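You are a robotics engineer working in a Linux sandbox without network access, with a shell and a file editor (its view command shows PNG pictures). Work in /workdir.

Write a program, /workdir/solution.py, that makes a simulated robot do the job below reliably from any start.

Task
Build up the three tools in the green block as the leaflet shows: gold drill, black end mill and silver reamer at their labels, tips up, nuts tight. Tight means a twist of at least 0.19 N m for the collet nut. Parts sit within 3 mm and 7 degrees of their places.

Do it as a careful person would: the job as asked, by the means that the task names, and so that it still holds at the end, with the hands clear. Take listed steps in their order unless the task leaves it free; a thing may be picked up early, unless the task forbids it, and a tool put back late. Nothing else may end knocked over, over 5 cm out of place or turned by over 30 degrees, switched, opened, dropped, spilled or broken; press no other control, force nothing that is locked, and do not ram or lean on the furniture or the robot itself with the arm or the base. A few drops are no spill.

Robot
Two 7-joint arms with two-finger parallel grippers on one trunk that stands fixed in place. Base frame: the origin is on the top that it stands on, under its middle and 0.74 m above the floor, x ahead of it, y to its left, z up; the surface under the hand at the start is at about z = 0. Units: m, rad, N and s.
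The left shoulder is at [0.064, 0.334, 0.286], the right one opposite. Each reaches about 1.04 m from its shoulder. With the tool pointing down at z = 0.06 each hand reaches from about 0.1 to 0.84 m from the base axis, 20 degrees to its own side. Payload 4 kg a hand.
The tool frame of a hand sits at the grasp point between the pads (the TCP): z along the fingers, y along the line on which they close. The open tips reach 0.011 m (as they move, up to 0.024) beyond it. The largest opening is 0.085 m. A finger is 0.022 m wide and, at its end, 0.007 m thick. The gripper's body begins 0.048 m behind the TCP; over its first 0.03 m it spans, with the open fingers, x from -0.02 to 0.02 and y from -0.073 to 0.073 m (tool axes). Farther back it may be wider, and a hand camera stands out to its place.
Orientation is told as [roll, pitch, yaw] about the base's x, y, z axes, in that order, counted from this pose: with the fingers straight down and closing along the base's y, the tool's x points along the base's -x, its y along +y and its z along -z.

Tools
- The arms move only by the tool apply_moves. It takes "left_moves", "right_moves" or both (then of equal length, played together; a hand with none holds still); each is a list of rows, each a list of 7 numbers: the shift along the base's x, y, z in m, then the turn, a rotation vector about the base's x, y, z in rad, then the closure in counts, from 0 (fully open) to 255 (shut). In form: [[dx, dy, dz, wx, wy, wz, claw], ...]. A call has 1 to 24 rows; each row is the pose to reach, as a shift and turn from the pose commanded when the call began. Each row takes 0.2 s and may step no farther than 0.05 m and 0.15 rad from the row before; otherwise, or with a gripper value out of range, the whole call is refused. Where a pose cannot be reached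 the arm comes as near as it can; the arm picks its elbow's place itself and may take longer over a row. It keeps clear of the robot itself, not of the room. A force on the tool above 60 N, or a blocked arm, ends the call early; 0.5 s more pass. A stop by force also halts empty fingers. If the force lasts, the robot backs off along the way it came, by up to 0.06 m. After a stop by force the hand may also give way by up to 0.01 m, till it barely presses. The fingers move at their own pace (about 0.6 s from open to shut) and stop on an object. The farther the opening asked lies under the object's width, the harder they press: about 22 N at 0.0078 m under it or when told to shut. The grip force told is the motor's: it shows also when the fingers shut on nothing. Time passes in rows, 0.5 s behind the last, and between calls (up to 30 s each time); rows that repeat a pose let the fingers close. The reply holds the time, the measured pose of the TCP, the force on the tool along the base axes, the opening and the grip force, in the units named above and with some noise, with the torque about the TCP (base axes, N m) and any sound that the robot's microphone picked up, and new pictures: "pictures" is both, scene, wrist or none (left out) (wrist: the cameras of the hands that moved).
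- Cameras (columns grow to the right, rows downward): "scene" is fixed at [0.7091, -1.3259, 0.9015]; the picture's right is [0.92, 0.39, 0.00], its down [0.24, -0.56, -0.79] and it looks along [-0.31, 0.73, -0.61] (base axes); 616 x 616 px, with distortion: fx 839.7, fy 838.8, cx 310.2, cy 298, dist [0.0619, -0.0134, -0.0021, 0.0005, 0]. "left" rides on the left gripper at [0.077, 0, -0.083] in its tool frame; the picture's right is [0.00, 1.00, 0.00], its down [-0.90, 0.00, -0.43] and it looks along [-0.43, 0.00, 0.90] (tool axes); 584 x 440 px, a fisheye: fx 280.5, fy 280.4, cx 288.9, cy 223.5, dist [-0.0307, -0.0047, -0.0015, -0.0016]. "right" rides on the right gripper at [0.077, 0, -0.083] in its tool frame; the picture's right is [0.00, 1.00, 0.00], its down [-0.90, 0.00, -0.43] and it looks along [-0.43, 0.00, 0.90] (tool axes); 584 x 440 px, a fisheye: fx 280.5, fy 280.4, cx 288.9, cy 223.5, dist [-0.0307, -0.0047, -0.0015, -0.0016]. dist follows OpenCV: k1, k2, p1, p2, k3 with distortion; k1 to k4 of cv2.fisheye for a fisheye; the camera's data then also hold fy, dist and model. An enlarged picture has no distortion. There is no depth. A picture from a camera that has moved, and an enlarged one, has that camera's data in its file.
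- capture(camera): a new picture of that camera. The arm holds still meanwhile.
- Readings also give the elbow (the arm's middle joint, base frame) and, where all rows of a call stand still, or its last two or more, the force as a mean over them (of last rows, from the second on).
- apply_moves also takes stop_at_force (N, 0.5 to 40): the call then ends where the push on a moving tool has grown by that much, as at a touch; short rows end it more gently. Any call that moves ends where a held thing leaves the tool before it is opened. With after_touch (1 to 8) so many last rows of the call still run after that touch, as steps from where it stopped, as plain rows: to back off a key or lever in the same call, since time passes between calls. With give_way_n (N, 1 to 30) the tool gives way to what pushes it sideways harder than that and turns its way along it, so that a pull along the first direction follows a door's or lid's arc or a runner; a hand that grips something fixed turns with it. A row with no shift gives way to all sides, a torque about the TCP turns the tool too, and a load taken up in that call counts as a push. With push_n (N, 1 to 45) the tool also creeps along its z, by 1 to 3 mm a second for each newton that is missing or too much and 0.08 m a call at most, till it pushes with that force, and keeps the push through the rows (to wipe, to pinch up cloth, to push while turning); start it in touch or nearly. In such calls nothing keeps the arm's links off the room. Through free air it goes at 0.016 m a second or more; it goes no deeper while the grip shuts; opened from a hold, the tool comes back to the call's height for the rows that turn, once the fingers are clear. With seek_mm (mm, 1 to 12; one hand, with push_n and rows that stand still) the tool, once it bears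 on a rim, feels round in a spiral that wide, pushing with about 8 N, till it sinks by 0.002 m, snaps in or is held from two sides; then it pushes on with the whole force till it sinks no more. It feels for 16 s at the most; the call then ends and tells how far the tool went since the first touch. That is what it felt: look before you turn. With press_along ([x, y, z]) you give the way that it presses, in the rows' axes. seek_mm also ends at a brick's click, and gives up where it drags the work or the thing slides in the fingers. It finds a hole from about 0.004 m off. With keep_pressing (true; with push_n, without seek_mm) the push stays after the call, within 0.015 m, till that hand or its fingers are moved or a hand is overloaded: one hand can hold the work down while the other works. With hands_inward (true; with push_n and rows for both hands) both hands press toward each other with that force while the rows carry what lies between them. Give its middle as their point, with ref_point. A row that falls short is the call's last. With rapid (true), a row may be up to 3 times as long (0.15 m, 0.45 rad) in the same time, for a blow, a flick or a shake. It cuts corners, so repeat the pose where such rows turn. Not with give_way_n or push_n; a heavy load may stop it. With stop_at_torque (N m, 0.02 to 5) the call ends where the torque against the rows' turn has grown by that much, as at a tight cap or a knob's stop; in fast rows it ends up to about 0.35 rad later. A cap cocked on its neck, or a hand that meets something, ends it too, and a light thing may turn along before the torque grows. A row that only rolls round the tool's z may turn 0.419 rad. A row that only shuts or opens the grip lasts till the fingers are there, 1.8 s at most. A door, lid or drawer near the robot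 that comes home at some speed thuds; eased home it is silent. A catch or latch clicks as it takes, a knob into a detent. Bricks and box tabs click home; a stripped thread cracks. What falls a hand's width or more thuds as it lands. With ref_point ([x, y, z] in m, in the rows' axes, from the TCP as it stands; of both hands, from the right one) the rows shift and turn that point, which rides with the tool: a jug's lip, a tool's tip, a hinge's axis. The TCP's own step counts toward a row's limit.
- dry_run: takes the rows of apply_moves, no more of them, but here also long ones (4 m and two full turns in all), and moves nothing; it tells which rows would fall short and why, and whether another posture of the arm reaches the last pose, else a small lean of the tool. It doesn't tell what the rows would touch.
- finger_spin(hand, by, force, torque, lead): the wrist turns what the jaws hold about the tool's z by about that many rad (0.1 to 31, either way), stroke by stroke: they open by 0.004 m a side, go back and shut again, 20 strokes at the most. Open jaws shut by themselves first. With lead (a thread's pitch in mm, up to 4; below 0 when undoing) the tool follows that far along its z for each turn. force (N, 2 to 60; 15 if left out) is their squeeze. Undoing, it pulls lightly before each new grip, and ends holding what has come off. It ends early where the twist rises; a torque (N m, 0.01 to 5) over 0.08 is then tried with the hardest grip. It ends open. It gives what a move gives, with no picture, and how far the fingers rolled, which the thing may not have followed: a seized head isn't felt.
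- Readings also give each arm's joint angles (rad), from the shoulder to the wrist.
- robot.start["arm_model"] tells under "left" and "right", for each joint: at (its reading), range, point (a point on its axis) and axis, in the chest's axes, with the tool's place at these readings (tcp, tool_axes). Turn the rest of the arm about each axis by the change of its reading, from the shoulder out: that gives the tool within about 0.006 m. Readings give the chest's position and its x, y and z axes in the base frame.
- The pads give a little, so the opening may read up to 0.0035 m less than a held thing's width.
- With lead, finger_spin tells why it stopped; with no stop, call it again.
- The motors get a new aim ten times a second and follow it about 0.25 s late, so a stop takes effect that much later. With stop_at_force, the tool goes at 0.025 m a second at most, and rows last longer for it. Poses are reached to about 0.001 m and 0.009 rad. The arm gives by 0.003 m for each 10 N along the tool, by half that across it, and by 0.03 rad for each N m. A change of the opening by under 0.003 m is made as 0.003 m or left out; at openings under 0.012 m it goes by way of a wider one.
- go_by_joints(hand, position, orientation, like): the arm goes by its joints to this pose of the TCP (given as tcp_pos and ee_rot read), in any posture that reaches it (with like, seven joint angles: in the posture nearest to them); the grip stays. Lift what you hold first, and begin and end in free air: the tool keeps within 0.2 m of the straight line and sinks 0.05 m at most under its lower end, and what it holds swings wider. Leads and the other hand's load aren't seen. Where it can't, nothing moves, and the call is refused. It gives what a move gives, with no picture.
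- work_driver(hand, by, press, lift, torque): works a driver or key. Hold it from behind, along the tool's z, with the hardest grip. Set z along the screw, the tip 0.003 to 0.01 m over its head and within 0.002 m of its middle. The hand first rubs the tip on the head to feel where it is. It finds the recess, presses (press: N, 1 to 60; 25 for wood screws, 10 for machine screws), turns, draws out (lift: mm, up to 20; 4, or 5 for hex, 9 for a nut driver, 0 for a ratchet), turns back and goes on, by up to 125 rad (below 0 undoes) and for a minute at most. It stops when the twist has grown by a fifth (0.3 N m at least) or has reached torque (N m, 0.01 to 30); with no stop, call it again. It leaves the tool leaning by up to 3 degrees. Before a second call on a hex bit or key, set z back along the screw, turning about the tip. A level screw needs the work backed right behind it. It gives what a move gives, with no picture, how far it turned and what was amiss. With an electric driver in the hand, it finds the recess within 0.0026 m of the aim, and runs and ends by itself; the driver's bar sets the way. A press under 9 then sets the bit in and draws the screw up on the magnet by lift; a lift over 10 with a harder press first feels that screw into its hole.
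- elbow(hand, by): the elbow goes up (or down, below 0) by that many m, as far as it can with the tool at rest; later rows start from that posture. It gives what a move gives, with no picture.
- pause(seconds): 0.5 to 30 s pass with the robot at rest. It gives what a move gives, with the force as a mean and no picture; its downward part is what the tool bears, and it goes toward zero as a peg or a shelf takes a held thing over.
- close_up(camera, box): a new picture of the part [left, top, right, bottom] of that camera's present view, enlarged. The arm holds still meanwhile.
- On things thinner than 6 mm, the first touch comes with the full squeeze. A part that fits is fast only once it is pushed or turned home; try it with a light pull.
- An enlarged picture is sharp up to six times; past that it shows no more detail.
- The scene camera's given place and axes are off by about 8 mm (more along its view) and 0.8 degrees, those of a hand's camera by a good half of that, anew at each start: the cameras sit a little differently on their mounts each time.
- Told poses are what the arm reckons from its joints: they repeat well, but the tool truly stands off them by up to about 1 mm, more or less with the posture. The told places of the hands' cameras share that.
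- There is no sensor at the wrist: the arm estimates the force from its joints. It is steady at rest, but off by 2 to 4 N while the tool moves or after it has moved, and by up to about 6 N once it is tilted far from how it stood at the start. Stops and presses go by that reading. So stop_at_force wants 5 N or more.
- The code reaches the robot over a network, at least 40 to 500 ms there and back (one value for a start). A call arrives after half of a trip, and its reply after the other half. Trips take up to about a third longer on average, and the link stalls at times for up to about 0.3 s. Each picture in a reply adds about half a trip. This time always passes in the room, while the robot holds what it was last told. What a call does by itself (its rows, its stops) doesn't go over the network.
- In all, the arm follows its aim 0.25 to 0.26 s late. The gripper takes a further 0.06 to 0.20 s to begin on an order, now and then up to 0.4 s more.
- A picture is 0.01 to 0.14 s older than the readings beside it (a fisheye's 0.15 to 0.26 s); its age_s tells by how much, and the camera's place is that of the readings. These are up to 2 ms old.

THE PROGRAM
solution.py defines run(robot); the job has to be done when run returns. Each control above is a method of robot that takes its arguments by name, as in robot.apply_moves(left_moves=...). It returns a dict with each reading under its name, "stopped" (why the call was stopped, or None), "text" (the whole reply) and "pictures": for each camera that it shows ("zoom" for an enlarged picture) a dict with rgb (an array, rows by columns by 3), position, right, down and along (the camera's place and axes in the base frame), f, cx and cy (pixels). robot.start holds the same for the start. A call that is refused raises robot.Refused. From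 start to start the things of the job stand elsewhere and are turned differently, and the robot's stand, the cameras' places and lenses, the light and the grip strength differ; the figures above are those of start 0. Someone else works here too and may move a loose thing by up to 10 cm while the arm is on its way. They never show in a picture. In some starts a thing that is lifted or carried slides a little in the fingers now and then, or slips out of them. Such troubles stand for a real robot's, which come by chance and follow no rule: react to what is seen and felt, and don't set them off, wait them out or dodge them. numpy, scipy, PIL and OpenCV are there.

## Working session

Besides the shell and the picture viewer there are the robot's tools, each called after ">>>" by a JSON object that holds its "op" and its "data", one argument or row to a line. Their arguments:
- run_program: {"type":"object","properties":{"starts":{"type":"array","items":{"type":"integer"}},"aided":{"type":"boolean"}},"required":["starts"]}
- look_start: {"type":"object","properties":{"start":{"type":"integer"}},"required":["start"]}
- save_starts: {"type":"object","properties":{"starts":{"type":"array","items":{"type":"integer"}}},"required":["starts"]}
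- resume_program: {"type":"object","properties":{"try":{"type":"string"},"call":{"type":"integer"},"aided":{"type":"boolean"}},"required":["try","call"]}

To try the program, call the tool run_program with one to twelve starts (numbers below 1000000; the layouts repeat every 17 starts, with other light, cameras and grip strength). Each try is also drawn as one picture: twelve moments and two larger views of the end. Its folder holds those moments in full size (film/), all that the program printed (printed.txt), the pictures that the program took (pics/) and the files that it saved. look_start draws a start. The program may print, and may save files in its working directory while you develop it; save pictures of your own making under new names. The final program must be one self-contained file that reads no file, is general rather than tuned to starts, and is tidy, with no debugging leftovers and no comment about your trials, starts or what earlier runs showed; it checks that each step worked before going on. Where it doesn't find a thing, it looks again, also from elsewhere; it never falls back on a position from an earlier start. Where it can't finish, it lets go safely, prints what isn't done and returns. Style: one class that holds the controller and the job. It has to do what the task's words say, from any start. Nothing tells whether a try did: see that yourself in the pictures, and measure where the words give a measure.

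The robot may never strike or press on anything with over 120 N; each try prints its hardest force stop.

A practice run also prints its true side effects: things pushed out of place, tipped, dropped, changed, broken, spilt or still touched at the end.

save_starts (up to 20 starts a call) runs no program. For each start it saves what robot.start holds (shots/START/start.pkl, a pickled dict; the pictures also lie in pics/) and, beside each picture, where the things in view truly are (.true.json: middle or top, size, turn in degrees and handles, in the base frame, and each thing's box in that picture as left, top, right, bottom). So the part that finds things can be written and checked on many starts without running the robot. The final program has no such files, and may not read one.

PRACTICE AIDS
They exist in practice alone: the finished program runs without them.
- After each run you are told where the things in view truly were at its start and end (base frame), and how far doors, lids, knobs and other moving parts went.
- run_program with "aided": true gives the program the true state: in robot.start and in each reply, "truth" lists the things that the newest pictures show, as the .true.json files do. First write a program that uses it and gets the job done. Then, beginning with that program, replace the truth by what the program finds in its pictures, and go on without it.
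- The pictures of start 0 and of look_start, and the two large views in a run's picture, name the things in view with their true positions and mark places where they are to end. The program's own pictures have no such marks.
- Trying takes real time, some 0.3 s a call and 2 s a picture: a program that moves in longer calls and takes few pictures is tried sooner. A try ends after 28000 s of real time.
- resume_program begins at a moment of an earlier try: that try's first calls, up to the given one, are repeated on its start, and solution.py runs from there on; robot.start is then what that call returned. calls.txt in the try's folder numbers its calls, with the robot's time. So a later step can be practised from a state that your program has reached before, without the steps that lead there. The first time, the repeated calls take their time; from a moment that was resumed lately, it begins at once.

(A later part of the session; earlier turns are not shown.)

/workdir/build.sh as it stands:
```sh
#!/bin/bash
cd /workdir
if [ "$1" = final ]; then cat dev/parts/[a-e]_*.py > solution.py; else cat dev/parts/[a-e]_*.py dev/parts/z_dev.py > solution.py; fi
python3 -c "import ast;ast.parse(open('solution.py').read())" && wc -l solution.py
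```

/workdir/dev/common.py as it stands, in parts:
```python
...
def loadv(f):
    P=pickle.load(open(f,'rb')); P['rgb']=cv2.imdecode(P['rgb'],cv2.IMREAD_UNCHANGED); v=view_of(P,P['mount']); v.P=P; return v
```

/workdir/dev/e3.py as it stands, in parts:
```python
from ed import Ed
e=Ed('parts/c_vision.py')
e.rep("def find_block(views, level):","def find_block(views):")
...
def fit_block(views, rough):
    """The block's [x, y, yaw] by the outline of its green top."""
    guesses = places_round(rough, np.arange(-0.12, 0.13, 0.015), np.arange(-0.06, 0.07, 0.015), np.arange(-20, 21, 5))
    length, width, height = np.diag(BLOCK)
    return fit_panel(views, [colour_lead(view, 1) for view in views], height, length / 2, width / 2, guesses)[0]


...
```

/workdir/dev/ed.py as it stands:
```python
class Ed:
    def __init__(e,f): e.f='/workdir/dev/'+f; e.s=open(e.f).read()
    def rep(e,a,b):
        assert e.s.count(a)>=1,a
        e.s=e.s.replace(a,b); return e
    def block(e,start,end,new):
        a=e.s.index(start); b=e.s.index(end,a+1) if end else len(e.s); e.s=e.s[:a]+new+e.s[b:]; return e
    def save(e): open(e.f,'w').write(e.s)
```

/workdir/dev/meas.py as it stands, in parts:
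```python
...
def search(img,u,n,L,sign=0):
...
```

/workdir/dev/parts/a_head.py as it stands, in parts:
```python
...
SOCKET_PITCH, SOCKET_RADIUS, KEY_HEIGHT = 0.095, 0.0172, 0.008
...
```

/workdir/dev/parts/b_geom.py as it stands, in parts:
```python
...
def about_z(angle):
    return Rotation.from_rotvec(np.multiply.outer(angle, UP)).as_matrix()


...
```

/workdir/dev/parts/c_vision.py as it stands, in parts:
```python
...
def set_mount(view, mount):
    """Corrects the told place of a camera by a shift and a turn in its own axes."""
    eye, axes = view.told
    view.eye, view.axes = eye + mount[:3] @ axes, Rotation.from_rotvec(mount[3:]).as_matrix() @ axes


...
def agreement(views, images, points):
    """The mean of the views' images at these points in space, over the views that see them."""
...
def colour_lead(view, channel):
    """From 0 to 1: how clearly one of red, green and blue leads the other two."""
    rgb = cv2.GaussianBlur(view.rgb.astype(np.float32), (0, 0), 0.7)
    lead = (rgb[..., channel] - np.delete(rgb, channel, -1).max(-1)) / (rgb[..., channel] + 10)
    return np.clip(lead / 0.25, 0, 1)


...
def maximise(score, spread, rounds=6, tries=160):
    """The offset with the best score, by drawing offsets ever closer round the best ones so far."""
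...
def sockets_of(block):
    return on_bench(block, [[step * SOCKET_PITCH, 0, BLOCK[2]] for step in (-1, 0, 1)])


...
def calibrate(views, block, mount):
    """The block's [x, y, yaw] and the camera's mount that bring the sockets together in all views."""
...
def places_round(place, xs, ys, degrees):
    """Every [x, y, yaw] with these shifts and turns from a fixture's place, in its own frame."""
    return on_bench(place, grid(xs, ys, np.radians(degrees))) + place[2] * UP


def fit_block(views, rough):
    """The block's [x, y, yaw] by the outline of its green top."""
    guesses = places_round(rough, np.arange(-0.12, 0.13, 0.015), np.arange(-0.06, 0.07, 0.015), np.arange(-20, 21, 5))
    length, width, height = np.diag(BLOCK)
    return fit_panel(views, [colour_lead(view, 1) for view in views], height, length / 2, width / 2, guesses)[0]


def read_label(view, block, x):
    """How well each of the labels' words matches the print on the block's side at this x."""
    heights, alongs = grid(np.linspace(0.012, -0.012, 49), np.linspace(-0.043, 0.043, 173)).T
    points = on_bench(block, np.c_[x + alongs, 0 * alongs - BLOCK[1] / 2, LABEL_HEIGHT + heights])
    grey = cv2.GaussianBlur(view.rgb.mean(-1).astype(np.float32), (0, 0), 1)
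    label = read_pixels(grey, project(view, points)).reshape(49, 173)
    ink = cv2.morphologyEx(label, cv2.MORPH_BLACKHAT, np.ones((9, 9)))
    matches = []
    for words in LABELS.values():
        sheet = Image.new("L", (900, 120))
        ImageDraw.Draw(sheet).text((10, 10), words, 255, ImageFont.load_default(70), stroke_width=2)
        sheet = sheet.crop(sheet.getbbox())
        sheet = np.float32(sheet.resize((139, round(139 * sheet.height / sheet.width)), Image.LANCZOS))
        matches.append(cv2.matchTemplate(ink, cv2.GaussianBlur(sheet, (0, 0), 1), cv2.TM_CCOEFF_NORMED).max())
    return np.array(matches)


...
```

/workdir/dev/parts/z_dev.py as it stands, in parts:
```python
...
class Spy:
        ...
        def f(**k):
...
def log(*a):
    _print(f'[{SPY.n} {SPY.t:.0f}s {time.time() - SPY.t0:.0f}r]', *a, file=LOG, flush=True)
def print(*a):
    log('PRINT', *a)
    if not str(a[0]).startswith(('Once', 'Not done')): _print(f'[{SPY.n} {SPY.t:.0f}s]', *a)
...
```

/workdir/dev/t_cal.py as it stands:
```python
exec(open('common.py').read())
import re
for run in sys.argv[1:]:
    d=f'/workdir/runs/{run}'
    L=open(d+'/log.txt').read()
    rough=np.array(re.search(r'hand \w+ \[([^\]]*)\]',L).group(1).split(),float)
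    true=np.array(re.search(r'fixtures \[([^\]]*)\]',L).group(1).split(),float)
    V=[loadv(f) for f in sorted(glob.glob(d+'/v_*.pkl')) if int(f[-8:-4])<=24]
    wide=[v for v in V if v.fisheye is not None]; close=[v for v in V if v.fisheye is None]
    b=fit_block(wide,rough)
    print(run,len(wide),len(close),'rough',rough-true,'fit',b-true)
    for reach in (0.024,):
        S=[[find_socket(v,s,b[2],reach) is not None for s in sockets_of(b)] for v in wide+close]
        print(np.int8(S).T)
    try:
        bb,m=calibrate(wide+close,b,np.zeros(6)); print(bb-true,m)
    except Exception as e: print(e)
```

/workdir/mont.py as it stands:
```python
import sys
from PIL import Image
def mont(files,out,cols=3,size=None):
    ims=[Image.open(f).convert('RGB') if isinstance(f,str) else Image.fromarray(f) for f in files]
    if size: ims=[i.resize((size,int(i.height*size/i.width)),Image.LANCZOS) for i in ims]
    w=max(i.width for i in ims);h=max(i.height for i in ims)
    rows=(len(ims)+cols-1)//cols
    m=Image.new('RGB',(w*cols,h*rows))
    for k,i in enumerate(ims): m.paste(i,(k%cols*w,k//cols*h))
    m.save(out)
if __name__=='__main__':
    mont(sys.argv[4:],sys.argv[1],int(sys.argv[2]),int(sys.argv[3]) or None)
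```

```bash
cd /workdir/dev; cat > t_cal2.py <<'E'
exec(open('common.py').read())
import re
def fit_block2(views, rough):
    """The block's [x, y, yaw]: where its three sockets show in its green top."""
    green = [colour_lead(view, 1) for view in views]
    spokes = about_z(np.radians(np.arange(0, 360, 45)))[:, :, 0]
    rings = sockets_of(np.zeros(3))[:, None] + np.multiply.outer([1.5, 0.6], SOCKET_RADIUS * spokes)[:, None]

    def contrast(places):
        points = rings.reshape(2, 1, -1, 3) @ about_z(-places[:, 2]) + (places * [1, 1, 0])[:, None]
        outside, inside = agreement(views, green, points.astype(np.float32)).mean(-1)
        return outside - inside

    guesses = places_round(rough, np.arange(-0.12, 0.13, 0.008), np.arange(-0.06, 0.07, 0.008), np.arange(-20, 21, 4))
    c=contrast(guesses)
    place = guesses[np.argmax(c)]
    far=np.linalg.norm((guesses-place)[:,:2],axis=1)>0.02
    print('  best %.2f next %.2f'%(c.max(),c[far].max()),end=' ')
    return place + maximise(lambda more: contrast(place + more), [0.004, 0.004, 0.03], 4)
for d in sorted(glob.glob('/workdir/runs/0[23]*_start*')):
    try:
        L=open(d+'/log.txt').read()
        rough=np.array(re.search(r'hand \w+ \[([^\]]*)\]',L).group(1).split(),float)
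        true=np.array(re.search(r'fixtures \[([^\]]*)\]',L).group(1).split(),float)
    except Exception: continue
    V=[loadv(f) for f in sorted(glob.glob(d+'/v_*.pkl')) if int(f[-8:-4])<=24]
    if not V: continue
    wide=[v for v in V if v.fisheye is not None]; close=[v for v in V if v.fisheye is None]
    for v in V: set_mount(v,np.zeros(6))
    t=time.time(); b=fit_block2(wide,rough)
    print(d[14:],len(wide),len(close),'fit',b-true,'old',fit_block(wide,rough)-true,end=' ')
    try:
        bb,m=calibrate(wide+close,b,np.zeros(6)); print(bb-true)
    except Exception as e: print(e)
E
python3 t_cal2.py
```

```text
  best 0.43 next 0.33 023_start1 7 8 fit [-0.0004 -0.0024  0.0199] old [-0.0016  0.0054 -0.0003] [-0.0001  0.0001 -0.0005]
  best 0.44 next 0.34 023_start3 7 7 fit [ 0.0057  0.0043 -0.0017] old [ 0.0013 -0.0029  0.0018] [-0.  0.  0.]
  best 0.38 next 0.29 024_start0 7 8 fit [-0.0006  0.0001  0.0076] old [-0.0053  0.0005 -0.0021] [0.     0.     0.0002]
  best 0.50 next 0.37 024_start10 7 8 fit [-0.0018  0.0026  0.0075] old [0.0036 0.0018 0.0015] [ 0.0004 -0.     -0.0024]
  best 0.41 next 0.29 024_start2 7 7 fit [-0.0032  0.0041  0.0188] old [ 0.0024  0.0061 -0.003 ] [-0.0001 -0.      0.0011]
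  best 0.52 next 0.36 024_start4 7 8 fit [0.001  0.0001 0.0121] old [-0.0019  0.003   0.0255] [-0.0001  0.0002  0.0007]
  best 0.47 next 0.33 024_start5 7 8 fit [-0.0026  0.0075 -0.0065] old [ 0.0031  0.0032 -0.0159] [ 0.0001  0.0001 -0.0001]
  best 0.57 next 0.41 024_start6 7 8 fit [ 0.0008  0.0003 -0.0033] old [0.0012 0.0015 0.0021] [ 0.0002  0.     -0.0013]
  best 0.51 next 0.38 024_start7 7 7 fit [-0.002  -0.0023  0.0045] old [ 0.0004  0.0005 -0.0033] [-0.  0.  0.]
  best 0.48 next 0.37 024_start9 7 8 fit [-0.0021  0.0012 -0.0137] old [ 0.0026 -0.0018 -0.0086] [ 0.0002 -0.0001 -0.0015]
  best 0.51 next 0.36 026_start11 7 7 fit [-0.0001  0.0006  0.0059] old [-0.0042  0.001   0.0056] [0.     0.     0.0004]
  best 0.54 next 0.38 026_start14 7 8 fit [-0.0007  0.0021  0.0032] old [ 0.0006 -0.0017  0.0021] [-0.0001  0.0002  0.0015]
  best 0.58 next 0.40 026_start15 7 7 fit [ 0.0025 -0.0023  0.0108] old [-0.0029  0.0034  0.0333] [-0.0001  0.      0.0007]
  best 0.45 next 0.33 026_start21 7 8 fit [ 0.0032 -0.0035 -0.0039] old [ 0.0023  0.0036 -0.0185] [ 0.0002  0.0003 -0.0033]
  best 0.43 next 0.33 026_start22 7 8 fit [-0.0008  0.0007 -0.0047] old [-0.0003  0.0054 -0.0064] [ 0.0001 -0.0001 -0.0039]
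  best 0.43 next 0.33 026_start26 7 8 fit [0.0006 0.0029 0.0019] old [ 0.0008 -0.0047 -0.0029] [0.     0.0001 0.0006]
  best 0.28 next 0.21 026_start27 7 8 fit [-0.0028  0.0071  0.0121] old [-0.0033  0.0053 -0.0008] [-0.      0.0003  0.0005]
  best 0.54 next 0.40 026_start8 7 8 fit [-0.0054  0.0052  0.0115] old [0.0006 0.0006 0.0054] [ 0.0001  0.0001 -0.0005]
  best 0.36 next 0.29 027_start0 8 7 fit [-0.0014  0.0008  0.0192] old [-0.0056  0.0009 -0.0026] [-0.0001 -0.      0.0009]
  best 0.40 next 0.32 027_start1 8 7 fit [-0.0012 -0.0031  0.0258] old [-0.0053  0.0086  0.0052] [ 0.     -0.     -0.0001]
  best 0.48 next 0.35 027_start12 8 7 fit [ 0.0028 -0.0021 -0.001 ] old [-0.0005  0.002   0.0008] [-0.  0.  0.]
  best 0.39 next 0.28 027_start13 8 7 fit [-0.0002 -0.0012 -0.022 ] old [ 0.0006 -0.004   0.0024] [-0.     -0.0001 -0.0005]
  best 0.43 next 0.34 027_start3 8 7 fit [ 0.005   0.0036 -0.0103] old [ 0.0021 -0.0031  0.0026] [-0.0001 -0.     -0.0002]
  best 0.53 next 0.39 027_start6 8 7 fit [ 0.0007  0.0005 -0.0087] old [0.0019 0.0008 0.0014] [-0.     -0.     -0.0001]
  best 0.36 next 0.29 028_start0 8 7 fit [-0.0016  0.0007  0.0238] old [-0.0053  0.0005  0.0009] [ 0. -0. -0.]
  best 0.43 next 0.34 028_start1 8 7 fit [-0.0005 -0.0023  0.0263] old [-0.0062  0.0102  0.0019] [ 0.     -0.     -0.0001]
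  best 0.50 next 0.35 028_start14 8 7 fit [-0.0003  0.0019 -0.0089] old [ 0.0012 -0.0021  0.003 ] [ 0.0001 -0.     -0.0006]
  best 0.51 next 0.36 028_start7 8 7 fit [-0.0033 -0.0026  0.0002] old [-0.0005  0.0001 -0.0021] [ 0.     -0.      0.0002]
  best 0.51 next 0.40 028_start8 8 7 fit [ 0.0036 -0.0035 -0.0006] old [0.0005 0.0009 0.0089] [ 0.0001  0.     -0.0002]
  best 0.49 next 0.37 031_start11 8 7 fit [ 0.0012 -0.0011  0.0119] old [ 0.0305 -0.0335 -0.0031] [0.0002 0.0002 0.0002]
  best 0.56 next 0.39 031_start15 7 8 fit [ 0.0022 -0.0012  0.0134] old [-0.0021  0.0039  0.0433] [-0.    -0.    -0.001]
  best 0.43 next 0.33 031_start21 8 7 fit [ 0.0037 -0.0053 -0.0114] old [-0.0009 -0.0002  0.0048] [0.     0.     0.0001]
  best 0.40 next 0.31 031_start26 8 7 fit [ 0.0013  0.0023 -0.0127] old [ 0.0007 -0.0048 -0.0027] [-0.      0.     -0.0002]
  best 0.58 next 0.41 031_start37 8 7 fit [-0.0036 -0.004   0.0065] old [0.0022 0.0027 0.0083] [0.     0.     0.0001]
  best 0.35 next 0.31 031_start38 8 7 fit [-0.0078  0.0023 -0.003 ] old [ 0.0459 -0.0332 -0.0253] [-0.      0.0001  0.0049]
  best 0.39 next 0.28 031_start39 8 7 fit [ 0.0004  0.0008 -0.0097] old [ 0.0351 -0.0386  0.008 ] [-0.0004  0.0005  0.0029]
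  best 0.54 next 0.37 031_start43 8 7 fit [-0.0003  0.0011 -0.0001] old [0.0001 0.0015 0.0008] [0.     0.     0.0001]
  best 0.47 next 0.33 031_start44 8 7 fit [-0.0029  0.0042 -0.0092] old [ 0.0018 -0.0003 -0.0084] [-0.      0.     -0.0001]
  best 0.45 next 0.31 031_start50 8 7 fit [ 0.0027 -0.0006 -0.0185] old [-0.0018 -0.0012  0.0068] [-0.0001 -0.     -0.0002]
```

```bash
cd /workdir/dev; cat > e1.py <<'E'
from ed import Ed
e=Ed('parts/c_vision.py')
s=open('parts/c_vision.py').read()
a=s.index('def fit_block(views, rough):'); b=s.index('def read_label(')
s=s[:a]+'''def fit_block(views, rough):
    """The block's [x, y, yaw], by the three sockets that show in its green top."""
    green = [colour_lead(view, 1) for view in views]
    ring = SOCKET_RADIUS * about_z(np.radians(np.arange(0, 360, 45)))[:, :, 0]
    rings = np.array([(sockets_of(np.zeros(3))[:, None] + scale * ring).reshape(1, -1, 3) for scale in (1.5, 0.6)])

    def contrast(places):
        points = rings @ about_z(-places[:, 2]) + (places * [1, 1, 0])[:, None]
        outside, inside = agreement(views, green, points.astype(np.float32)).mean(-1)
        return outside - inside

    guesses = places_round(rough, np.arange(-0.12, 0.13, 0.008), np.arange(-0.06, 0.07, 0.008), np.arange(-20, 21, 4))
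    place = guesses[np.argmax(contrast(guesses))]
    return place + maximise(lambda more: contrast(place + more), [0.004, 0.004, 0.03], 4)


'''+s[b:]
open('parts/c_vision.py','w').write(s)
E
python3 e1.py; python3 t_cal.py 031_start11 031_start38 031_start39 031_start15 | grep -v '^ *\[[\[01]' ; cd ..; ./build.sh final; awk 'length>120' solution.py
```

```text
031_start11 8 7 rough [ 0.0197 -0.0129 -0.0201] fit [ 0.0012 -0.0011  0.0119]
031_start38 8 7 rough [ 0.0239 -0.0174 -0.001 ] fit [-0.0078  0.0023 -0.003 ]
[-0.      0.0001  0.0049] [0.008  0.0062 0.0043 0.006  0.0092 0.0068]
031_start39 8 7 rough [ 0.0056 -0.0121 -0.0003] fit [ 0.0004  0.0008 -0.0097]
[-0.0004  0.0005  0.0029] [-0.0011  0.0026 -0.0078 -0.0025  0.0116 -0.0047]
031_start15 7 8 rough [ 0.0193 -0.0139 -0.0002] fit [ 0.0022 -0.0012  0.0134]
[-0.    -0.    -0.001] [ 0.0059 -0.0021  0.0086  0.0065 -0.0037 -0.0026]
1530 solution.py
```

>>> {"op": "run_program", "data": {
  "starts": [100,101,102,103,104,105,106,107,108,109]
}}

```text
start 100: the program ran to its end; ended at 1129 s after 608 calls; force stops 0; side effects: none; picture: runs/032_start100/film.png
truly, at the start (base frame, m): collet chuck middle [0.292, -0.4, 0.049], turned -12.0 degrees; collet middle [0.488, -0.475, 0.018], turned 37.0 degrees; twist drill middle [0.532, -0.574, 0.044], turned -46.0 degrees; collet chuck middle [0.315, -0.11, 0.049], turned 168.0 degrees; collet middle [0.491, -0.4, 0.018], turned 28.0 degrees; end mill middle [0.584, -0.524, 0.041], turned -46.0 degrees; collet chuck middle [0.206, -0.351, 0.049], turned 43.0 degrees; collet middle [0.245, -0.499, 0.018], turned 90.0 degrees; reamer middle [0.48, -0.624, 0.046], turned -46.0 degrees; collet nut middle [0.521, -0.666, 0.035], turned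 -46.0 degrees; collet nut middle [0.573, -0.616, 0.035], turned -46.0 degrees; collet nut middle [0.624, -0.566, 0.035], turned -46.0 degrees; collet stand middle [0.532, -0.574, 0.012], turned -46.0 degrees; leaflet middle [0.578, -0.123, 0.133], turned -40.0 degrees
truly, at the end (base frame, m): collet chuck middle [0.265, -0.237, 0.063], turned -45.0 degrees; collet middle [0.399, -0.371, 0.106], turned 59.0 degrees; twist drill middle [0.265, -0.237, 0.126], turned 3.0 degrees; collet chuck middle [0.332, -0.304, 0.063], turned 134.0 degrees; collet middle [0.332, -0.304, 0.105], turned 54.0 degrees; end mill middle [0.332, -0.304, 0.123], turned -18.0 degrees; collet chuck middle [0.399, -0.371, 0.063], turned -46.0 degrees; collet middle [0.265, -0.237, 0.106], turned 162.0 degrees; reamer middle [0.399, -0.371, 0.128], turned 7.0 degrees; collet nut middle [0.399, -0.371, 0.113], turned -21.0 degrees; collet nut middle [0.332, -0.304, 0.113], turned -75.0 degrees; collet nut middle [0.265, -0.237, 0.113], turned -2.0 degrees; leaflet middle [0.578, -0.123, 0.133], turned -40.0 degrees; collet stand middle [0.532, -0.574, 0.012], turned -46.0 degrees; blue holder stand middle [0.106, -0.134, 0.028], turned -45.0 degrees
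Once more: the collet has slipped out of the fingers.
Once more: the nut has slipped out of the fingers.
The three tools are built and their nuts are tight.

start 101: the program ran to its end; ended at 1091 s after 570 calls; force stops 0; side effects: none; picture: runs/032_start101/film.png
truly, at the start (base frame, m): collet chuck middle [0.192, 0.436, 0.049], turned -140.0 degrees; collet middle [0.207, 0.528, 0.018], turned 164.0 degrees; twist drill middle [0.137, 0.133, 0.044], turned -141.0 degrees; collet chuck middle [0.271, 0.573, 0.049], turned -11.0 degrees; collet middle [0.342, 0.283, 0.018], turned 113.0 degrees; end mill middle [0.182, 0.077, 0.041], turned -141.0 degrees; collet chuck middle [0.411, 0.5, 0.049], turned 76.0 degrees; collet middle [0.316, 0.232, 0.011], turned 91.0 degrees; reamer middle [0.092, 0.189, 0.046], turned -141.0 degrees; collet nut middle [0.046, 0.153, 0.035], turned -141.0 degrees; collet nut middle [0.091, 0.097, 0.035], turned -141.0 degrees; collet nut middle [0.136, 0.04, 0.035], turned -141.0 degrees; leaflet middle [0.483, 0.088, 0.133], turned -140.0 degrees; blue holder stand middle [0.466, 0.566, 0.028], turned -135.0 degrees; collet stand middle [0.137, 0.133, 0.012], turned -141.0 degrees
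truly, at the end (base frame, m): collet chuck middle [0.23, 0.272, 0.063], turned 44.0 degrees; collet middle [0.364, 0.407, 0.106], turned 126.0 degrees; twist drill middle [0.364, 0.407, 0.126], turned -40.0 degrees; collet chuck middle [0.364, 0.407, 0.063], turned -136.0 degrees; collet middle [0.296, 0.339, 0.106], turned 127.0 degrees; end mill middle [0.296, 0.339, 0.123], turned -77.0 degrees; collet chuck middle [0.297, 0.339, 0.063], turned 44.0 degrees; collet middle [0.23, 0.273, 0.106], turned 63.0 degrees; reamer middle [0.23, 0.273, 0.128], turned -78.0 degrees; collet nut middle [0.23, 0.272, 0.113], turned -68.0 degrees; collet nut middle [0.364, 0.407, 0.113], turned -72.0 degrees; collet nut middle [0.297, 0.339, 0.113], turned -66.0 degrees; leaflet middle [0.483, 0.088, 0.133], turned -140.0 degrees; collet stand middle [0.137, 0.133, 0.012], turned -141.0 degrees; blue holder stand middle [0.466, 0.566, 0.028], turned -135.0 degrees
The three tools are built and their nuts are tight.

start 102: the program ran to its end; ended at 1812 s after 835 calls; force stops 0; side effects: none; picture: runs/032_start102/film.png
truly, at the start (base frame, m): collet chuck middle [0.187, 0.009, 0.049], turned -23.0 degrees; collet middle [0.22, -0.332, 0.018], turned 100.0 degrees; twist drill middle [0.469, -0.522, 0.044], turned -34.0 degrees; collet chuck middle [0.318, -0.168, 0.049], turned -52.0 degrees; collet middle [0.626, -0.586, 0.018], turned 29.0 degrees; end mill middle [0.508, -0.462, 0.041], turned -34.0 degrees; collet chuck middle [0.108, -0.218, 0.049], turned -8.0 degrees; collet middle [0.337, -0.529, 0.018], turned -154.0 degrees; reamer middle [0.429, -0.582, 0.046], turned -34.0 degrees; collet nut middle [0.477, -0.614, 0.035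], turned -34.0 degrees; collet nut middle [0.517, -0.554, 0.035], turned -34.0 degrees; collet nut middle [0.557, -0.494, 0.035], turned -34.0 degrees; collet stand middle [0.469, -0.522, 0.012], turned -34.0 degrees; leaflet middle [0.547, -0.086, 0.133], turned -35.0 degrees
truly, at the end (base frame, m): collet chuck middle [0.297, -0.269, 0.063], turned 134.0 degrees; collet middle [0.285, -0.393, 0.011], turned 61.0 degrees; twist drill middle [0.469, -0.522, 0.044], turned -34.0 degrees; collet chuck middle [0.23, -0.202, 0.063], turned -46.0 degrees; collet middle [0.297, -0.269, 0.106], turned 65.0 degrees; end mill middle [0.508, -0.462, 0.041], turned -34.0 degrees; collet chuck middle [0.364, -0.336, 0.063], turned 135.0 degrees; collet middle [0.23, -0.201, 0.106], turned -81.0 degrees; reamer middle [0.429, -0.582, 0.046], turned -34.0 degrees; collet nut middle [0.477, -0.614, 0.035], turned -34.0 degrees; collet nut middle [0.517, -0.554, 0.035], turned -34.0 degrees; collet nut middle [0.557, -0.494, 0.035], turned -34.0 degrees; blue holder stand middle [0.071, -0.099, 0.028], turned -45.0 degrees; leaflet middle [0.547, -0.086, 0.133], turned -35.0 degrees
Once more: the chuck has slipped out of the fingers.
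Once more: the collet has slipped out of the fingers.
Stopped: can't find: collet.
Not done for the mill: cutter, nut, tightening.
Not done for the drill: cutter, nut, tightening.
Not done for the reamer: collet, cutter, nut, tightening.

start 103: the program ran to its end; ended at 1008 s after 542 calls; force stops 0; side effects: none; picture: runs/032_start103/film.png
truly, at the start (base frame, m): collet chuck middle [0.379, -0.169, 0.049], turned -19.0 degrees; collet middle [0.25, -0.426, 0.018], turned 170.0 degrees; twist drill middle [0.434, -0.547, 0.044], turned -74.0 degrees; collet chuck middle [0.238, -0.038, 0.049], turned -105.0 degrees; collet middle [0.221, -0.342, 0.018], turned 58.0 degrees; end mill middle [0.503, -0.527, 0.041], turned -74.0 degrees; collet chuck middle [0.15, -0.195, 0.049], turned 25.0 degrees; collet middle [0.293, -0.153, 0.018], turned 32.0 degrees; reamer middle [0.365, -0.567, 0.046], turned -74.0 degrees; collet nut middle [0.381, -0.622, 0.035], turned -74.0 degrees; collet nut middle [0.45, -0.602, 0.035], turned -74.0 degrees; collet nut middle [0.519, -0.582, 0.035], turned -74.0 degrees; leaflet middle [0.531, -0.078, 0.133], turned -48.0 degrees; collet stand middle [0.434, -0.547, 0.012], turned -74.0 degrees
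truly, at the end (base frame, m): collet chuck middle [0.297, -0.269, 0.063], turned 134.0 degrees; collet middle [0.23, -0.201, 0.106], turned -119.0 degrees; twist drill middle [0.23, -0.201, 0.126], turned -6.0 degrees; collet chuck middle [0.23, -0.201, 0.063], turned 134.0 degrees; collet middle [0.364, -0.336, 0.106], turned 74.0 degrees; end mill middle [0.297, -0.268, 0.123], turned -38.0 degrees; collet chuck middle [0.364, -0.336, 0.063], turned 134.0 degrees; collet middle [0.297, -0.268, 0.106], turned 21.0 degrees; reamer middle [0.364, -0.336, 0.128], turned -28.0 degrees; collet nut middle [0.364, -0.336, 0.113], turned -33.0 degrees; collet nut middle [0.23, -0.201, 0.113], turned 0.0 degrees; collet nut middle [0.297, -0.269, 0.113], turned -76.0 degrees; leaflet middle [0.531, -0.078, 0.133], turned -48.0 degrees; collet stand middle [0.434, -0.547, 0.012], turned -74.0 degrees; blue holder stand middle [0.071, -0.099, 0.028], turned -45.0 degrees
The three tools are built and their nuts are tight.

start 104: the program ran to its end; ended at 1143 s after 619 calls; force stops 0; side effects: none; picture: runs/032_start104/film.png
truly, at the start (base frame, m): collet chuck middle [0.125, -0.266, 0.049], turned 144.0 degrees; collet middle [0.378, -0.224, 0.018], turned -83.0 degrees; twist drill middle [0.588, -0.529, 0.044], turned -25.0 degrees; collet chuck middle [0.236, -0.396, 0.049], turned -126.0 degrees; collet middle [0.498, -0.707, 0.018], turned -64.0 degrees; end mill middle [0.618, -0.464, 0.041], turned -25.0 degrees; collet chuck middle [0.251, -0.12, 0.049], turned -44.0 degrees; collet middle [0.367, -0.579, 0.018], turned 126.0 degrees; reamer middle [0.557, -0.594, 0.046], turned -25.0 degrees; collet nut middle [0.61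, -0.619, 0.035], turned -25.0 degrees; collet nut middle [0.64, -0.553, 0.035], turned -25.0 degrees; collet nut middle [0.67, -0.488, 0.035], turned -25.0 degrees; leaflet middle [0.569, -0.112, 0.133], turned -38.0 degrees; collet stand middle [0.588, -0.529, 0.012], turned -25.0 degrees
truly, at the end (base frame, m): collet chuck middle [0.4, -0.371, 0.063], turned -46.0 degrees; collet middle [0.399, -0.371, 0.106], turned -96.0 degrees; twist drill middle [0.265, -0.237, 0.126], turned 23.0 degrees; collet chuck middle [0.265, -0.237, 0.063], turned 135.0 degrees; collet middle [0.332, -0.304, 0.106], turned 0.0 degrees; end mill middle [0.332, -0.304, 0.123], turned -5.0 degrees; collet chuck middle [0.332, -0.304, 0.063], turned 134.0 degrees; collet middle [0.265, -0.237, 0.106], turned -173.0 degrees; reamer middle [0.399, -0.371, 0.128], turned 13.0 degrees; collet nut middle [0.332, -0.304, 0.113], turned 10.0 degrees; collet nut middle [0.4, -0.371, 0.113], turned -10.0 degrees; collet nut middle [0.265, -0.237, 0.113], turned -36.0 degrees; leaflet middle [0.569, -0.112, 0.133], turned -38.0 degrees; collet stand middle [0.587, -0.529, 0.012], turned -25.0 degrees; blue holder stand middle [0.106, -0.134, 0.028], turned -45.0 degrees
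Once more: the chuck does not sit right.
Once more: the chuck does not sit right.
Once more: the chuck does not sit right.
Once more: the fingers did not get hold of the collet.
The three tools are built and their nuts are tight.

start 105: the program ran to its end; ended at 1226 s after 562 calls; force stops 0; side effects: none; picture: runs/032_start105/film.png
truly, at the start (base frame, m): collet chuck middle [0.235, 0.366, 0.049], turned -27.0 degrees; collet middle [0.197, 0.427, 0.018], turned 80.0 degrees; twist drill middle [0.094, 0.119, 0.044], turned -133.0 degrees; collet chuck middle [0.449, 0.241, 0.049], turned -77.0 degrees; collet middle [0.406, 0.184, 0.018], turned 175.0 degrees; end mill middle [0.147, 0.071, 0.041], turned -133.0 degrees; collet chuck middle [0.247, 0.516, 0.049], turned -34.0 degrees; collet middle [0.181, 0.33, 0.018], turned -148.0 degrees; reamer middle [0.042, 0.168, 0.046], turned -133.0 degrees; collet nut middle [0.002, 0.126, 0.035], turned -133.0 degrees; collet nut middle [0.055, 0.077, 0.035], turned -133.0 degrees; collet nut middle [0.108, 0.028, 0.035], turned -133.0 degrees; leaflet middle [0.494, 0.007, 0.133], turned -140.0 degrees; blue holder stand middle [0.467, 0.495, 0.028], turned -135.0 degrees; collet stand middle [0.094, 0.119, 0.012], turned -133.0 degrees
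truly, at the end (base frame, m): collet chuck middle [0.235, 0.366, 0.049], turned -27.0 degrees; collet middle [0.197, 0.427, 0.018], turned 80.0 degrees; twist drill middle [0.094, 0.119, 0.044], turned -133.0 degrees; collet chuck middle [0.449, 0.241, 0.049], turned -77.0 degrees; collet middle [0.406, 0.184, 0.018], turned 175.0 degrees; end mill middle [0.147, 0.071, 0.041], turned -133.0 degrees; collet chuck middle [0.247, 0.516, 0.049], turned -34.0 degrees; collet middle [0.181, 0.33, 0.018], turned -148.0 degrees; reamer middle [0.042, 0.168, 0.046], turned -133.0 degrees; collet nut middle [0.002, 0.126, 0.035], turned -133.0 degrees; collet nut middle [0.055, 0.077, 0.035], turned -133.0 degrees; collet nut middle [0.108, 0.028, 0.035], turned -133.0 degrees; leaflet middle [0.494, 0.007, 0.133], turned -140.0 degrees; blue holder stand middle [0.467, 0.495, 0.028], turned -135.0 degrees; collet stand middle [0.094, 0.119, 0.012], turned -133.0 degrees
Stopped: can't find: nut.
Not done for the mill: chuck, collet, cutter, nut, tightening.
Not done for the drill: chuck, collet, cutter, nut, tightening.
Not done for the reamer: chuck, collet, cutter, nut, tightening.

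start 106: the program ran to its end; ended at 1386 s after 758 calls; force stops 0; side effects: none; picture: runs/032_start106/film.png
truly, at the start (base frame, m): collet chuck middle [0.146, -0.354, 0.023], turned -45.0 degrees; collet middle [0.545, -0.407, 0.018], turned -83.0 degrees; twist drill middle [0.414, -0.587, 0.044], turned -49.0 degrees; collet chuck middle [0.187, -0.111, 0.049], turned -152.0 degrees; collet middle [0.174, -0.376, 0.018], turned 162.0 degrees; end mill middle [0.468, -0.539, 0.041], turned -49.0 degrees; collet chuck middle [0.366, -0.252, 0.049], turned 147.0 degrees; collet middle [0.223, -0.445, 0.018], turned -11.0 degrees; reamer middle [0.36, -0.634, 0.046], turned -49.0 degrees; collet nut middle [0.398, -0.678, 0.035], turned -49.0 degrees; collet nut middle [0.452, -0.63, 0.035], turned -49.0 degrees; collet nut middle [0.506, -0.583, 0.035], turned -49.0 degrees; collet stand middle [0.414, -0.587, 0.012], turned -49.0 degrees; leaflet middle [0.399, -0.008, 0.133], turned -37.0 degrees
truly, at the end (base frame, m): collet chuck middle [0.195, -0.237, 0.063], turned 134.0 degrees; collet middle [0.262, -0.304, 0.106], turned -62.0 degrees; twist drill middle [0.195, -0.237, 0.126], turned 36.0 degrees; collet chuck middle [0.329, -0.371, 0.063], turned -46.0 degrees; collet middle [0.329, -0.371, 0.106], turned -154.0 degrees; end mill middle [0.262, -0.304, 0.123], turned -10.0 degrees; collet chuck middle [0.262, -0.304, 0.063], turned 134.0 degrees; collet middle [0.194, -0.237, 0.106], turned 55.0 degrees; reamer middle [0.329, -0.372, 0.128], turned -4.0 degrees; collet nut middle [0.262, -0.304, 0.113], turned -7.0 degrees; collet nut middle [0.195, -0.237, 0.113], turned -99.0 degrees; collet nut middle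 [0.329, -0.371, 0.113], turned -17.0 degrees; leaflet middle [0.399, -0.008, 0.133], turned -37.0 degrees; collet stand middle [0.414, -0.587, 0.012], turned -49.0 degrees; blue holder stand middle [0.035, -0.134, 0.028], turned -45.0 degrees
Once more: the chuck has slipped out of the fingers.
Once more: the collet is no longer where it was.
Once more: the nut is no longer where it was.
The three tools are built and their nuts are tight.

start 107: the program ran to its end; ended at 1124 s after 565 calls; force stops 0; side effects: none; picture: runs/032_start107/film.png
truly, at the start (base frame, m): collet chuck middle [0.195, -0.097, 0.049], turned 126.0 degrees; collet middle [0.41, -0.232, 0.018], turned 123.0 degrees; twist drill middle [0.534, -0.463, 0.044], turned -62.0 degrees; collet chuck middle [0.252, -0.426, 0.049], turned -8.0 degrees; collet middle [0.32, -0.157, 0.011], turned 175.0 degrees; end mill middle [0.598, -0.429, 0.041], turned -62.0 degrees; collet chuck middle [0.374, -0.178, 0.049], turned -47.0 degrees; collet middle [0.335, -0.384, 0.026], turned -20.0 degrees; reamer middle [0.47, -0.497, 0.046], turned -62.0 degrees; collet nut middle [0.497, -0.548, 0.035], turned -62.0 degrees; collet nut middle [0.561, -0.514, 0.035], turned -62.0 degrees; collet nut middle [0.625, -0.481, 0.035], turned -62.0 degrees; collet stand middle [0.534, -0.463, 0.012], turned -62.0 degrees; leaflet middle [0.439, 0.003, 0.133], turned -47.0 degrees
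truly, at the end (base frame, m): collet chuck middle [0.23, -0.201, 0.063], turned -45.0 degrees; collet middle [0.297, -0.269, 0.106], turned 122.0 degrees; twist drill middle [0.23, -0.202, 0.126], turned -3.0 degrees; collet chuck middle [0.364, -0.336, 0.063], turned -46.0 degrees; collet middle [0.364, -0.336, 0.106], turned 97.0 degrees; end mill middle [0.297, -0.269, 0.123], turned -34.0 degrees; collet chuck middle [0.297, -0.269, 0.063], turned 134.0 degrees; collet middle [0.23, -0.201, 0.106], turned 27.0 degrees; reamer middle [0.364, -0.336, 0.128], turned -27.0 degrees; collet nut middle [0.364, -0.336, 0.113], turned -63.0 degrees; collet nut middle [0.297, -0.269, 0.113], turned -29.0 degrees; collet nut middle [0.23, -0.201, 0.113], turned -7.0 degrees; leaflet middle [0.439, 0.003, 0.133], turned -47.0 degrees; collet stand middle [0.534, -0.463, 0.012], turned -62.0 degrees; blue holder stand middle [0.071, -0.099, 0.028], turned -45.0 degrees
The three tools are built and their nuts are tight.

start 108: the program ran to its end; ended at 1625 s after 714 calls; force stops 0; side effects: none; picture: runs/032_start108/film.png
truly, at the start (base frame, m): collet chuck middle [0.156, -0.362, 0.049], turned 4.0 degrees; collet middle [0.233, -0.346, 0.018], turned 28.0 degrees; twist drill middle [0.566, -0.472, 0.044], turned -32.0 degrees; collet chuck middle [0.236, -0.067, 0.049], turned 59.0 degrees; collet middle [0.429, -0.359, 0.018], turned 69.0 degrees; end mill middle [0.605, -0.411, 0.041], turned -32.0 degrees; collet chuck middle [0.112, 0.04, 0.049], turned 134.0 degrees; collet middle [0.418, -0.657, 0.018], turned 155.0 degrees; reamer middle [0.528, -0.532, 0.046], turned -32.0 degrees; collet nut middle [0.577, -0.563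, 0.035], turned -32.0 degrees; collet nut middle [0.615, -0.503, 0.035], turned -32.0 degrees; collet nut middle [0.654, -0.442, 0.035], turned -32.0 degrees; leaflet middle [0.451, -0.065, 0.133], turned -49.0 degrees; collet stand middle [0.566, -0.472, 0.012], turned -32.0 degrees
truly, at the end (base frame, m): collet chuck middle [0.364, -0.336, 0.063], turned -46.0 degrees; collet middle [0.364, -0.336, 0.106], turned 40.0 degrees; twist drill middle [0.23, -0.202, 0.126], turned 26.0 degrees; collet chuck middle [0.297, -0.269, 0.063], turned -46.0 degrees; collet middle [0.23, -0.202, 0.106], turned 122.0 degrees; end mill middle [0.297, -0.269, 0.123], turned -6.0 degrees; collet chuck middle [0.23, -0.202, 0.063], turned -46.0 degrees; collet middle [0.297, -0.269, 0.106], turned -147.0 degrees; reamer middle [0.364, -0.336, 0.128], turned 15.0 degrees; collet nut middle [0.23, -0.202, 0.113], turned 28.0 degrees; collet nut middle [0.297, -0.269, 0.113], turned -8.0 degrees; collet nut middle [0.364, -0.336, 0.113], turned -51.0 degrees; leaflet middle [0.451, -0.065, 0.133], turned -49.0 degrees; collet stand middle [0.566, -0.472, 0.012], turned -32.0 degrees; blue holder stand middle [0.071, -0.099, 0.028], turned -45.0 degrees
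Once more: the nut is not tight yet.
Once more: the nut is not tight yet.
The three tools are built and their nuts are tight.

start 109: the program ran to its end; ended at 1289 s after 610 calls; force stops 0; side effects: none; picture: runs/032_start109/film.png
truly, at the start (base frame, m): collet chuck middle [0.588, 0.358, 0.049], turned -116.0 degrees; collet middle [-0.103, 0.163, 0.018], turned 155.0 degrees; twist drill middle [0.097, 0.129, 0.044], turned -139.0 degrees; collet chuck middle [0.216, 0.348, 0.049], turned 157.0 degrees; collet middle [0.173, 0.042, 0.018], turned -145.0 degrees; end mill middle [0.144, 0.075, 0.041], turned -139.0 degrees; collet chuck middle [0.252, 0.427, 0.049], turned 12.0 degrees; collet middle [0.183, -0.015, 0.018], turned -28.0 degrees; reamer middle [0.049, 0.183, 0.046], turned -139.0 degrees; collet nut middle [0.006, 0.145, 0.035], turned -139.0 degrees; collet nut middle [0.053, 0.091, 0.035], turned -139.0 degrees; collet nut middle [0.101, 0.037, 0.035], turned -139.0 degrees; leaflet middle [0.457, 0.035, 0.133], turned -136.0 degrees; blue holder stand middle [0.466, 0.495, 0.028], turned -135.0 degrees; collet stand middle [0.097, 0.129, 0.012], turned -139.0 degrees
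truly, at the end (base frame, m): collet chuck middle [0.297, 0.269, 0.063], turned -136.0 degrees; collet middle [0.364, 0.336, 0.105], turned -69.0 degrees; twist drill middle [0.364, 0.336, 0.126], turned -33.0 degrees; collet chuck middle [0.23, 0.201, 0.063], turned 44.0 degrees; collet middle [0.23, 0.201, 0.106], turned -67.0 degrees; end mill middle [0.297, 0.268, 0.123], turned -84.0 degrees; collet chuck middle [0.364, 0.336, 0.063], turned -136.0 degrees; collet middle [0.297, 0.268, 0.106], turned 28.0 degrees; reamer middle [0.23, 0.201, 0.128], turned -29.0 degrees; collet nut middle [0.23, 0.201, 0.113], turned -100.0 degrees; collet nut middle [0.364, 0.336, 0.113], turned -73.0 degrees; collet nut middle [0.297, 0.269, 0.113], turned 133.0 degrees; leaflet middle [0.457, 0.035, 0.133], turned -136.0 degrees; collet stand middle [0.097, 0.129, 0.012], turned -139.0 degrees
Once more: the nut does not sit right.
The three tools are built and their nuts are tight.
```

```bash
cd /workdir; cat dev/fin.py; cat dev/cut.py; ls runs/032_start102 runs/032_start102/pics | head -20; ls runs/032_start102/pics | wc -l; head -5 runs/032_start102/calls.txt
```

```text
"""views of a run of the final build"""
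from common import *
import json
CAMAX=np.array([[0,1,0],[-0.903,0,-0.43],[-0.43,0,0.903]])
def pic(f):
    P=json.load(open(f[:-3]+'json')); P['rgb']=np.array(Image.open(f).convert('RGB'))
    if P.get('model')=='fisheye':
        A=Rotation.from_matrix(np.array([P['right'],P['down'],P['along']]).T@CAMAX).as_matrix()
        P['pose']=np.r_[P['position']-A@CAMERA_PLACE,Rotation.from_matrix(A@FINGERS_DOWN).as_euler('xyz')]
    return P
def files(d): return sorted(glob.glob(d+'/pics/*.png'),key=lambda f:int(f.split('/')[-1].split('_')[0]))
def num(f): return int(f.split('/')[-1].split('_')[0])
def rig(d,hand,last=45):
    fs=[f for f in files(d) if 1<num(f)<last]
    wide=[view_of(pic(f)) for f in fs if 'zoom' not in f]; close=[view_of(pic(f)) for f in fs if 'zoom' in f]
    b=fit_block(wide,find_block(wide)); b,m=calibrate(wide+close,b,np.zeros(6))
    return b,m
from common import *
import re
def looks():
    out=[]
    for d in sorted(glob.glob('../runs/02[78]_*')):
        cur=None
        for l in open(d+'/log.txt'):
            if 'DROPPED' in l:
                k=l.split('DROPPED')[1].split()[0]; T=eval(l[l.index('[',5):]); cur=SimpleNamespace(d=d[8:],kind=k,t=T and T[0],fs=[]); out.append(cur)
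            if 'LOOK' in l: cur.fs.append(f"{d}/v_{int(l[1:].split()[0]):04d}.pkl")
    return [c for c in out if c.fs]
if __name__=='__main__':
    ims=[]
    for c in [c for c in looks() if c.d[2]=='8' and c.kind!='drill']:
        print(c.d,c.kind,c.t['centre'],c.t['tilt'],c.t['yaw'],len(c.fs))
        for f in c.fs[:2]:
            v=loadv(f); u=project(v,np.array(c.t['centre'])); r=0.05/np.linalg.norm(v.eye-c.t['centre'])*v.focal[0]
            im=cv2.resize(cv2.getRectSubPix(v.rgb,(int(2*r),int(2*r)),tuple(map(float,u))),(280,280),interpolation=cv2.INTER_AREA); cv2.putText(im,c.d[4:]+' '+c.kind,(4,16),0,.5,(255,0,0)); ims.append(im)
    ims+=[0*ims[0]]*(-len(ims)%6)
    Image.fromarray(np.vstack([np.hstack(ims[i:i+6]) for i in range(0,len(ims),6)])).save('/tmp/a.png')
runs/032_start102:
calls.txt
film
film.png
pics
printed.txt
solution.py

runs/032_start102/pics:
000_left.json
000_left.png
000_right.json
000_right.png
000_scene.json
000_scene.png
001_right.json
001_right.png
004_right.json
004_right.png
006_right.json
456
1 0.2 s capture
2 6.5 s go_by_joints
3 6.8 s capture
4 11.5 s go_by_joints
5 11.8 s capture
```

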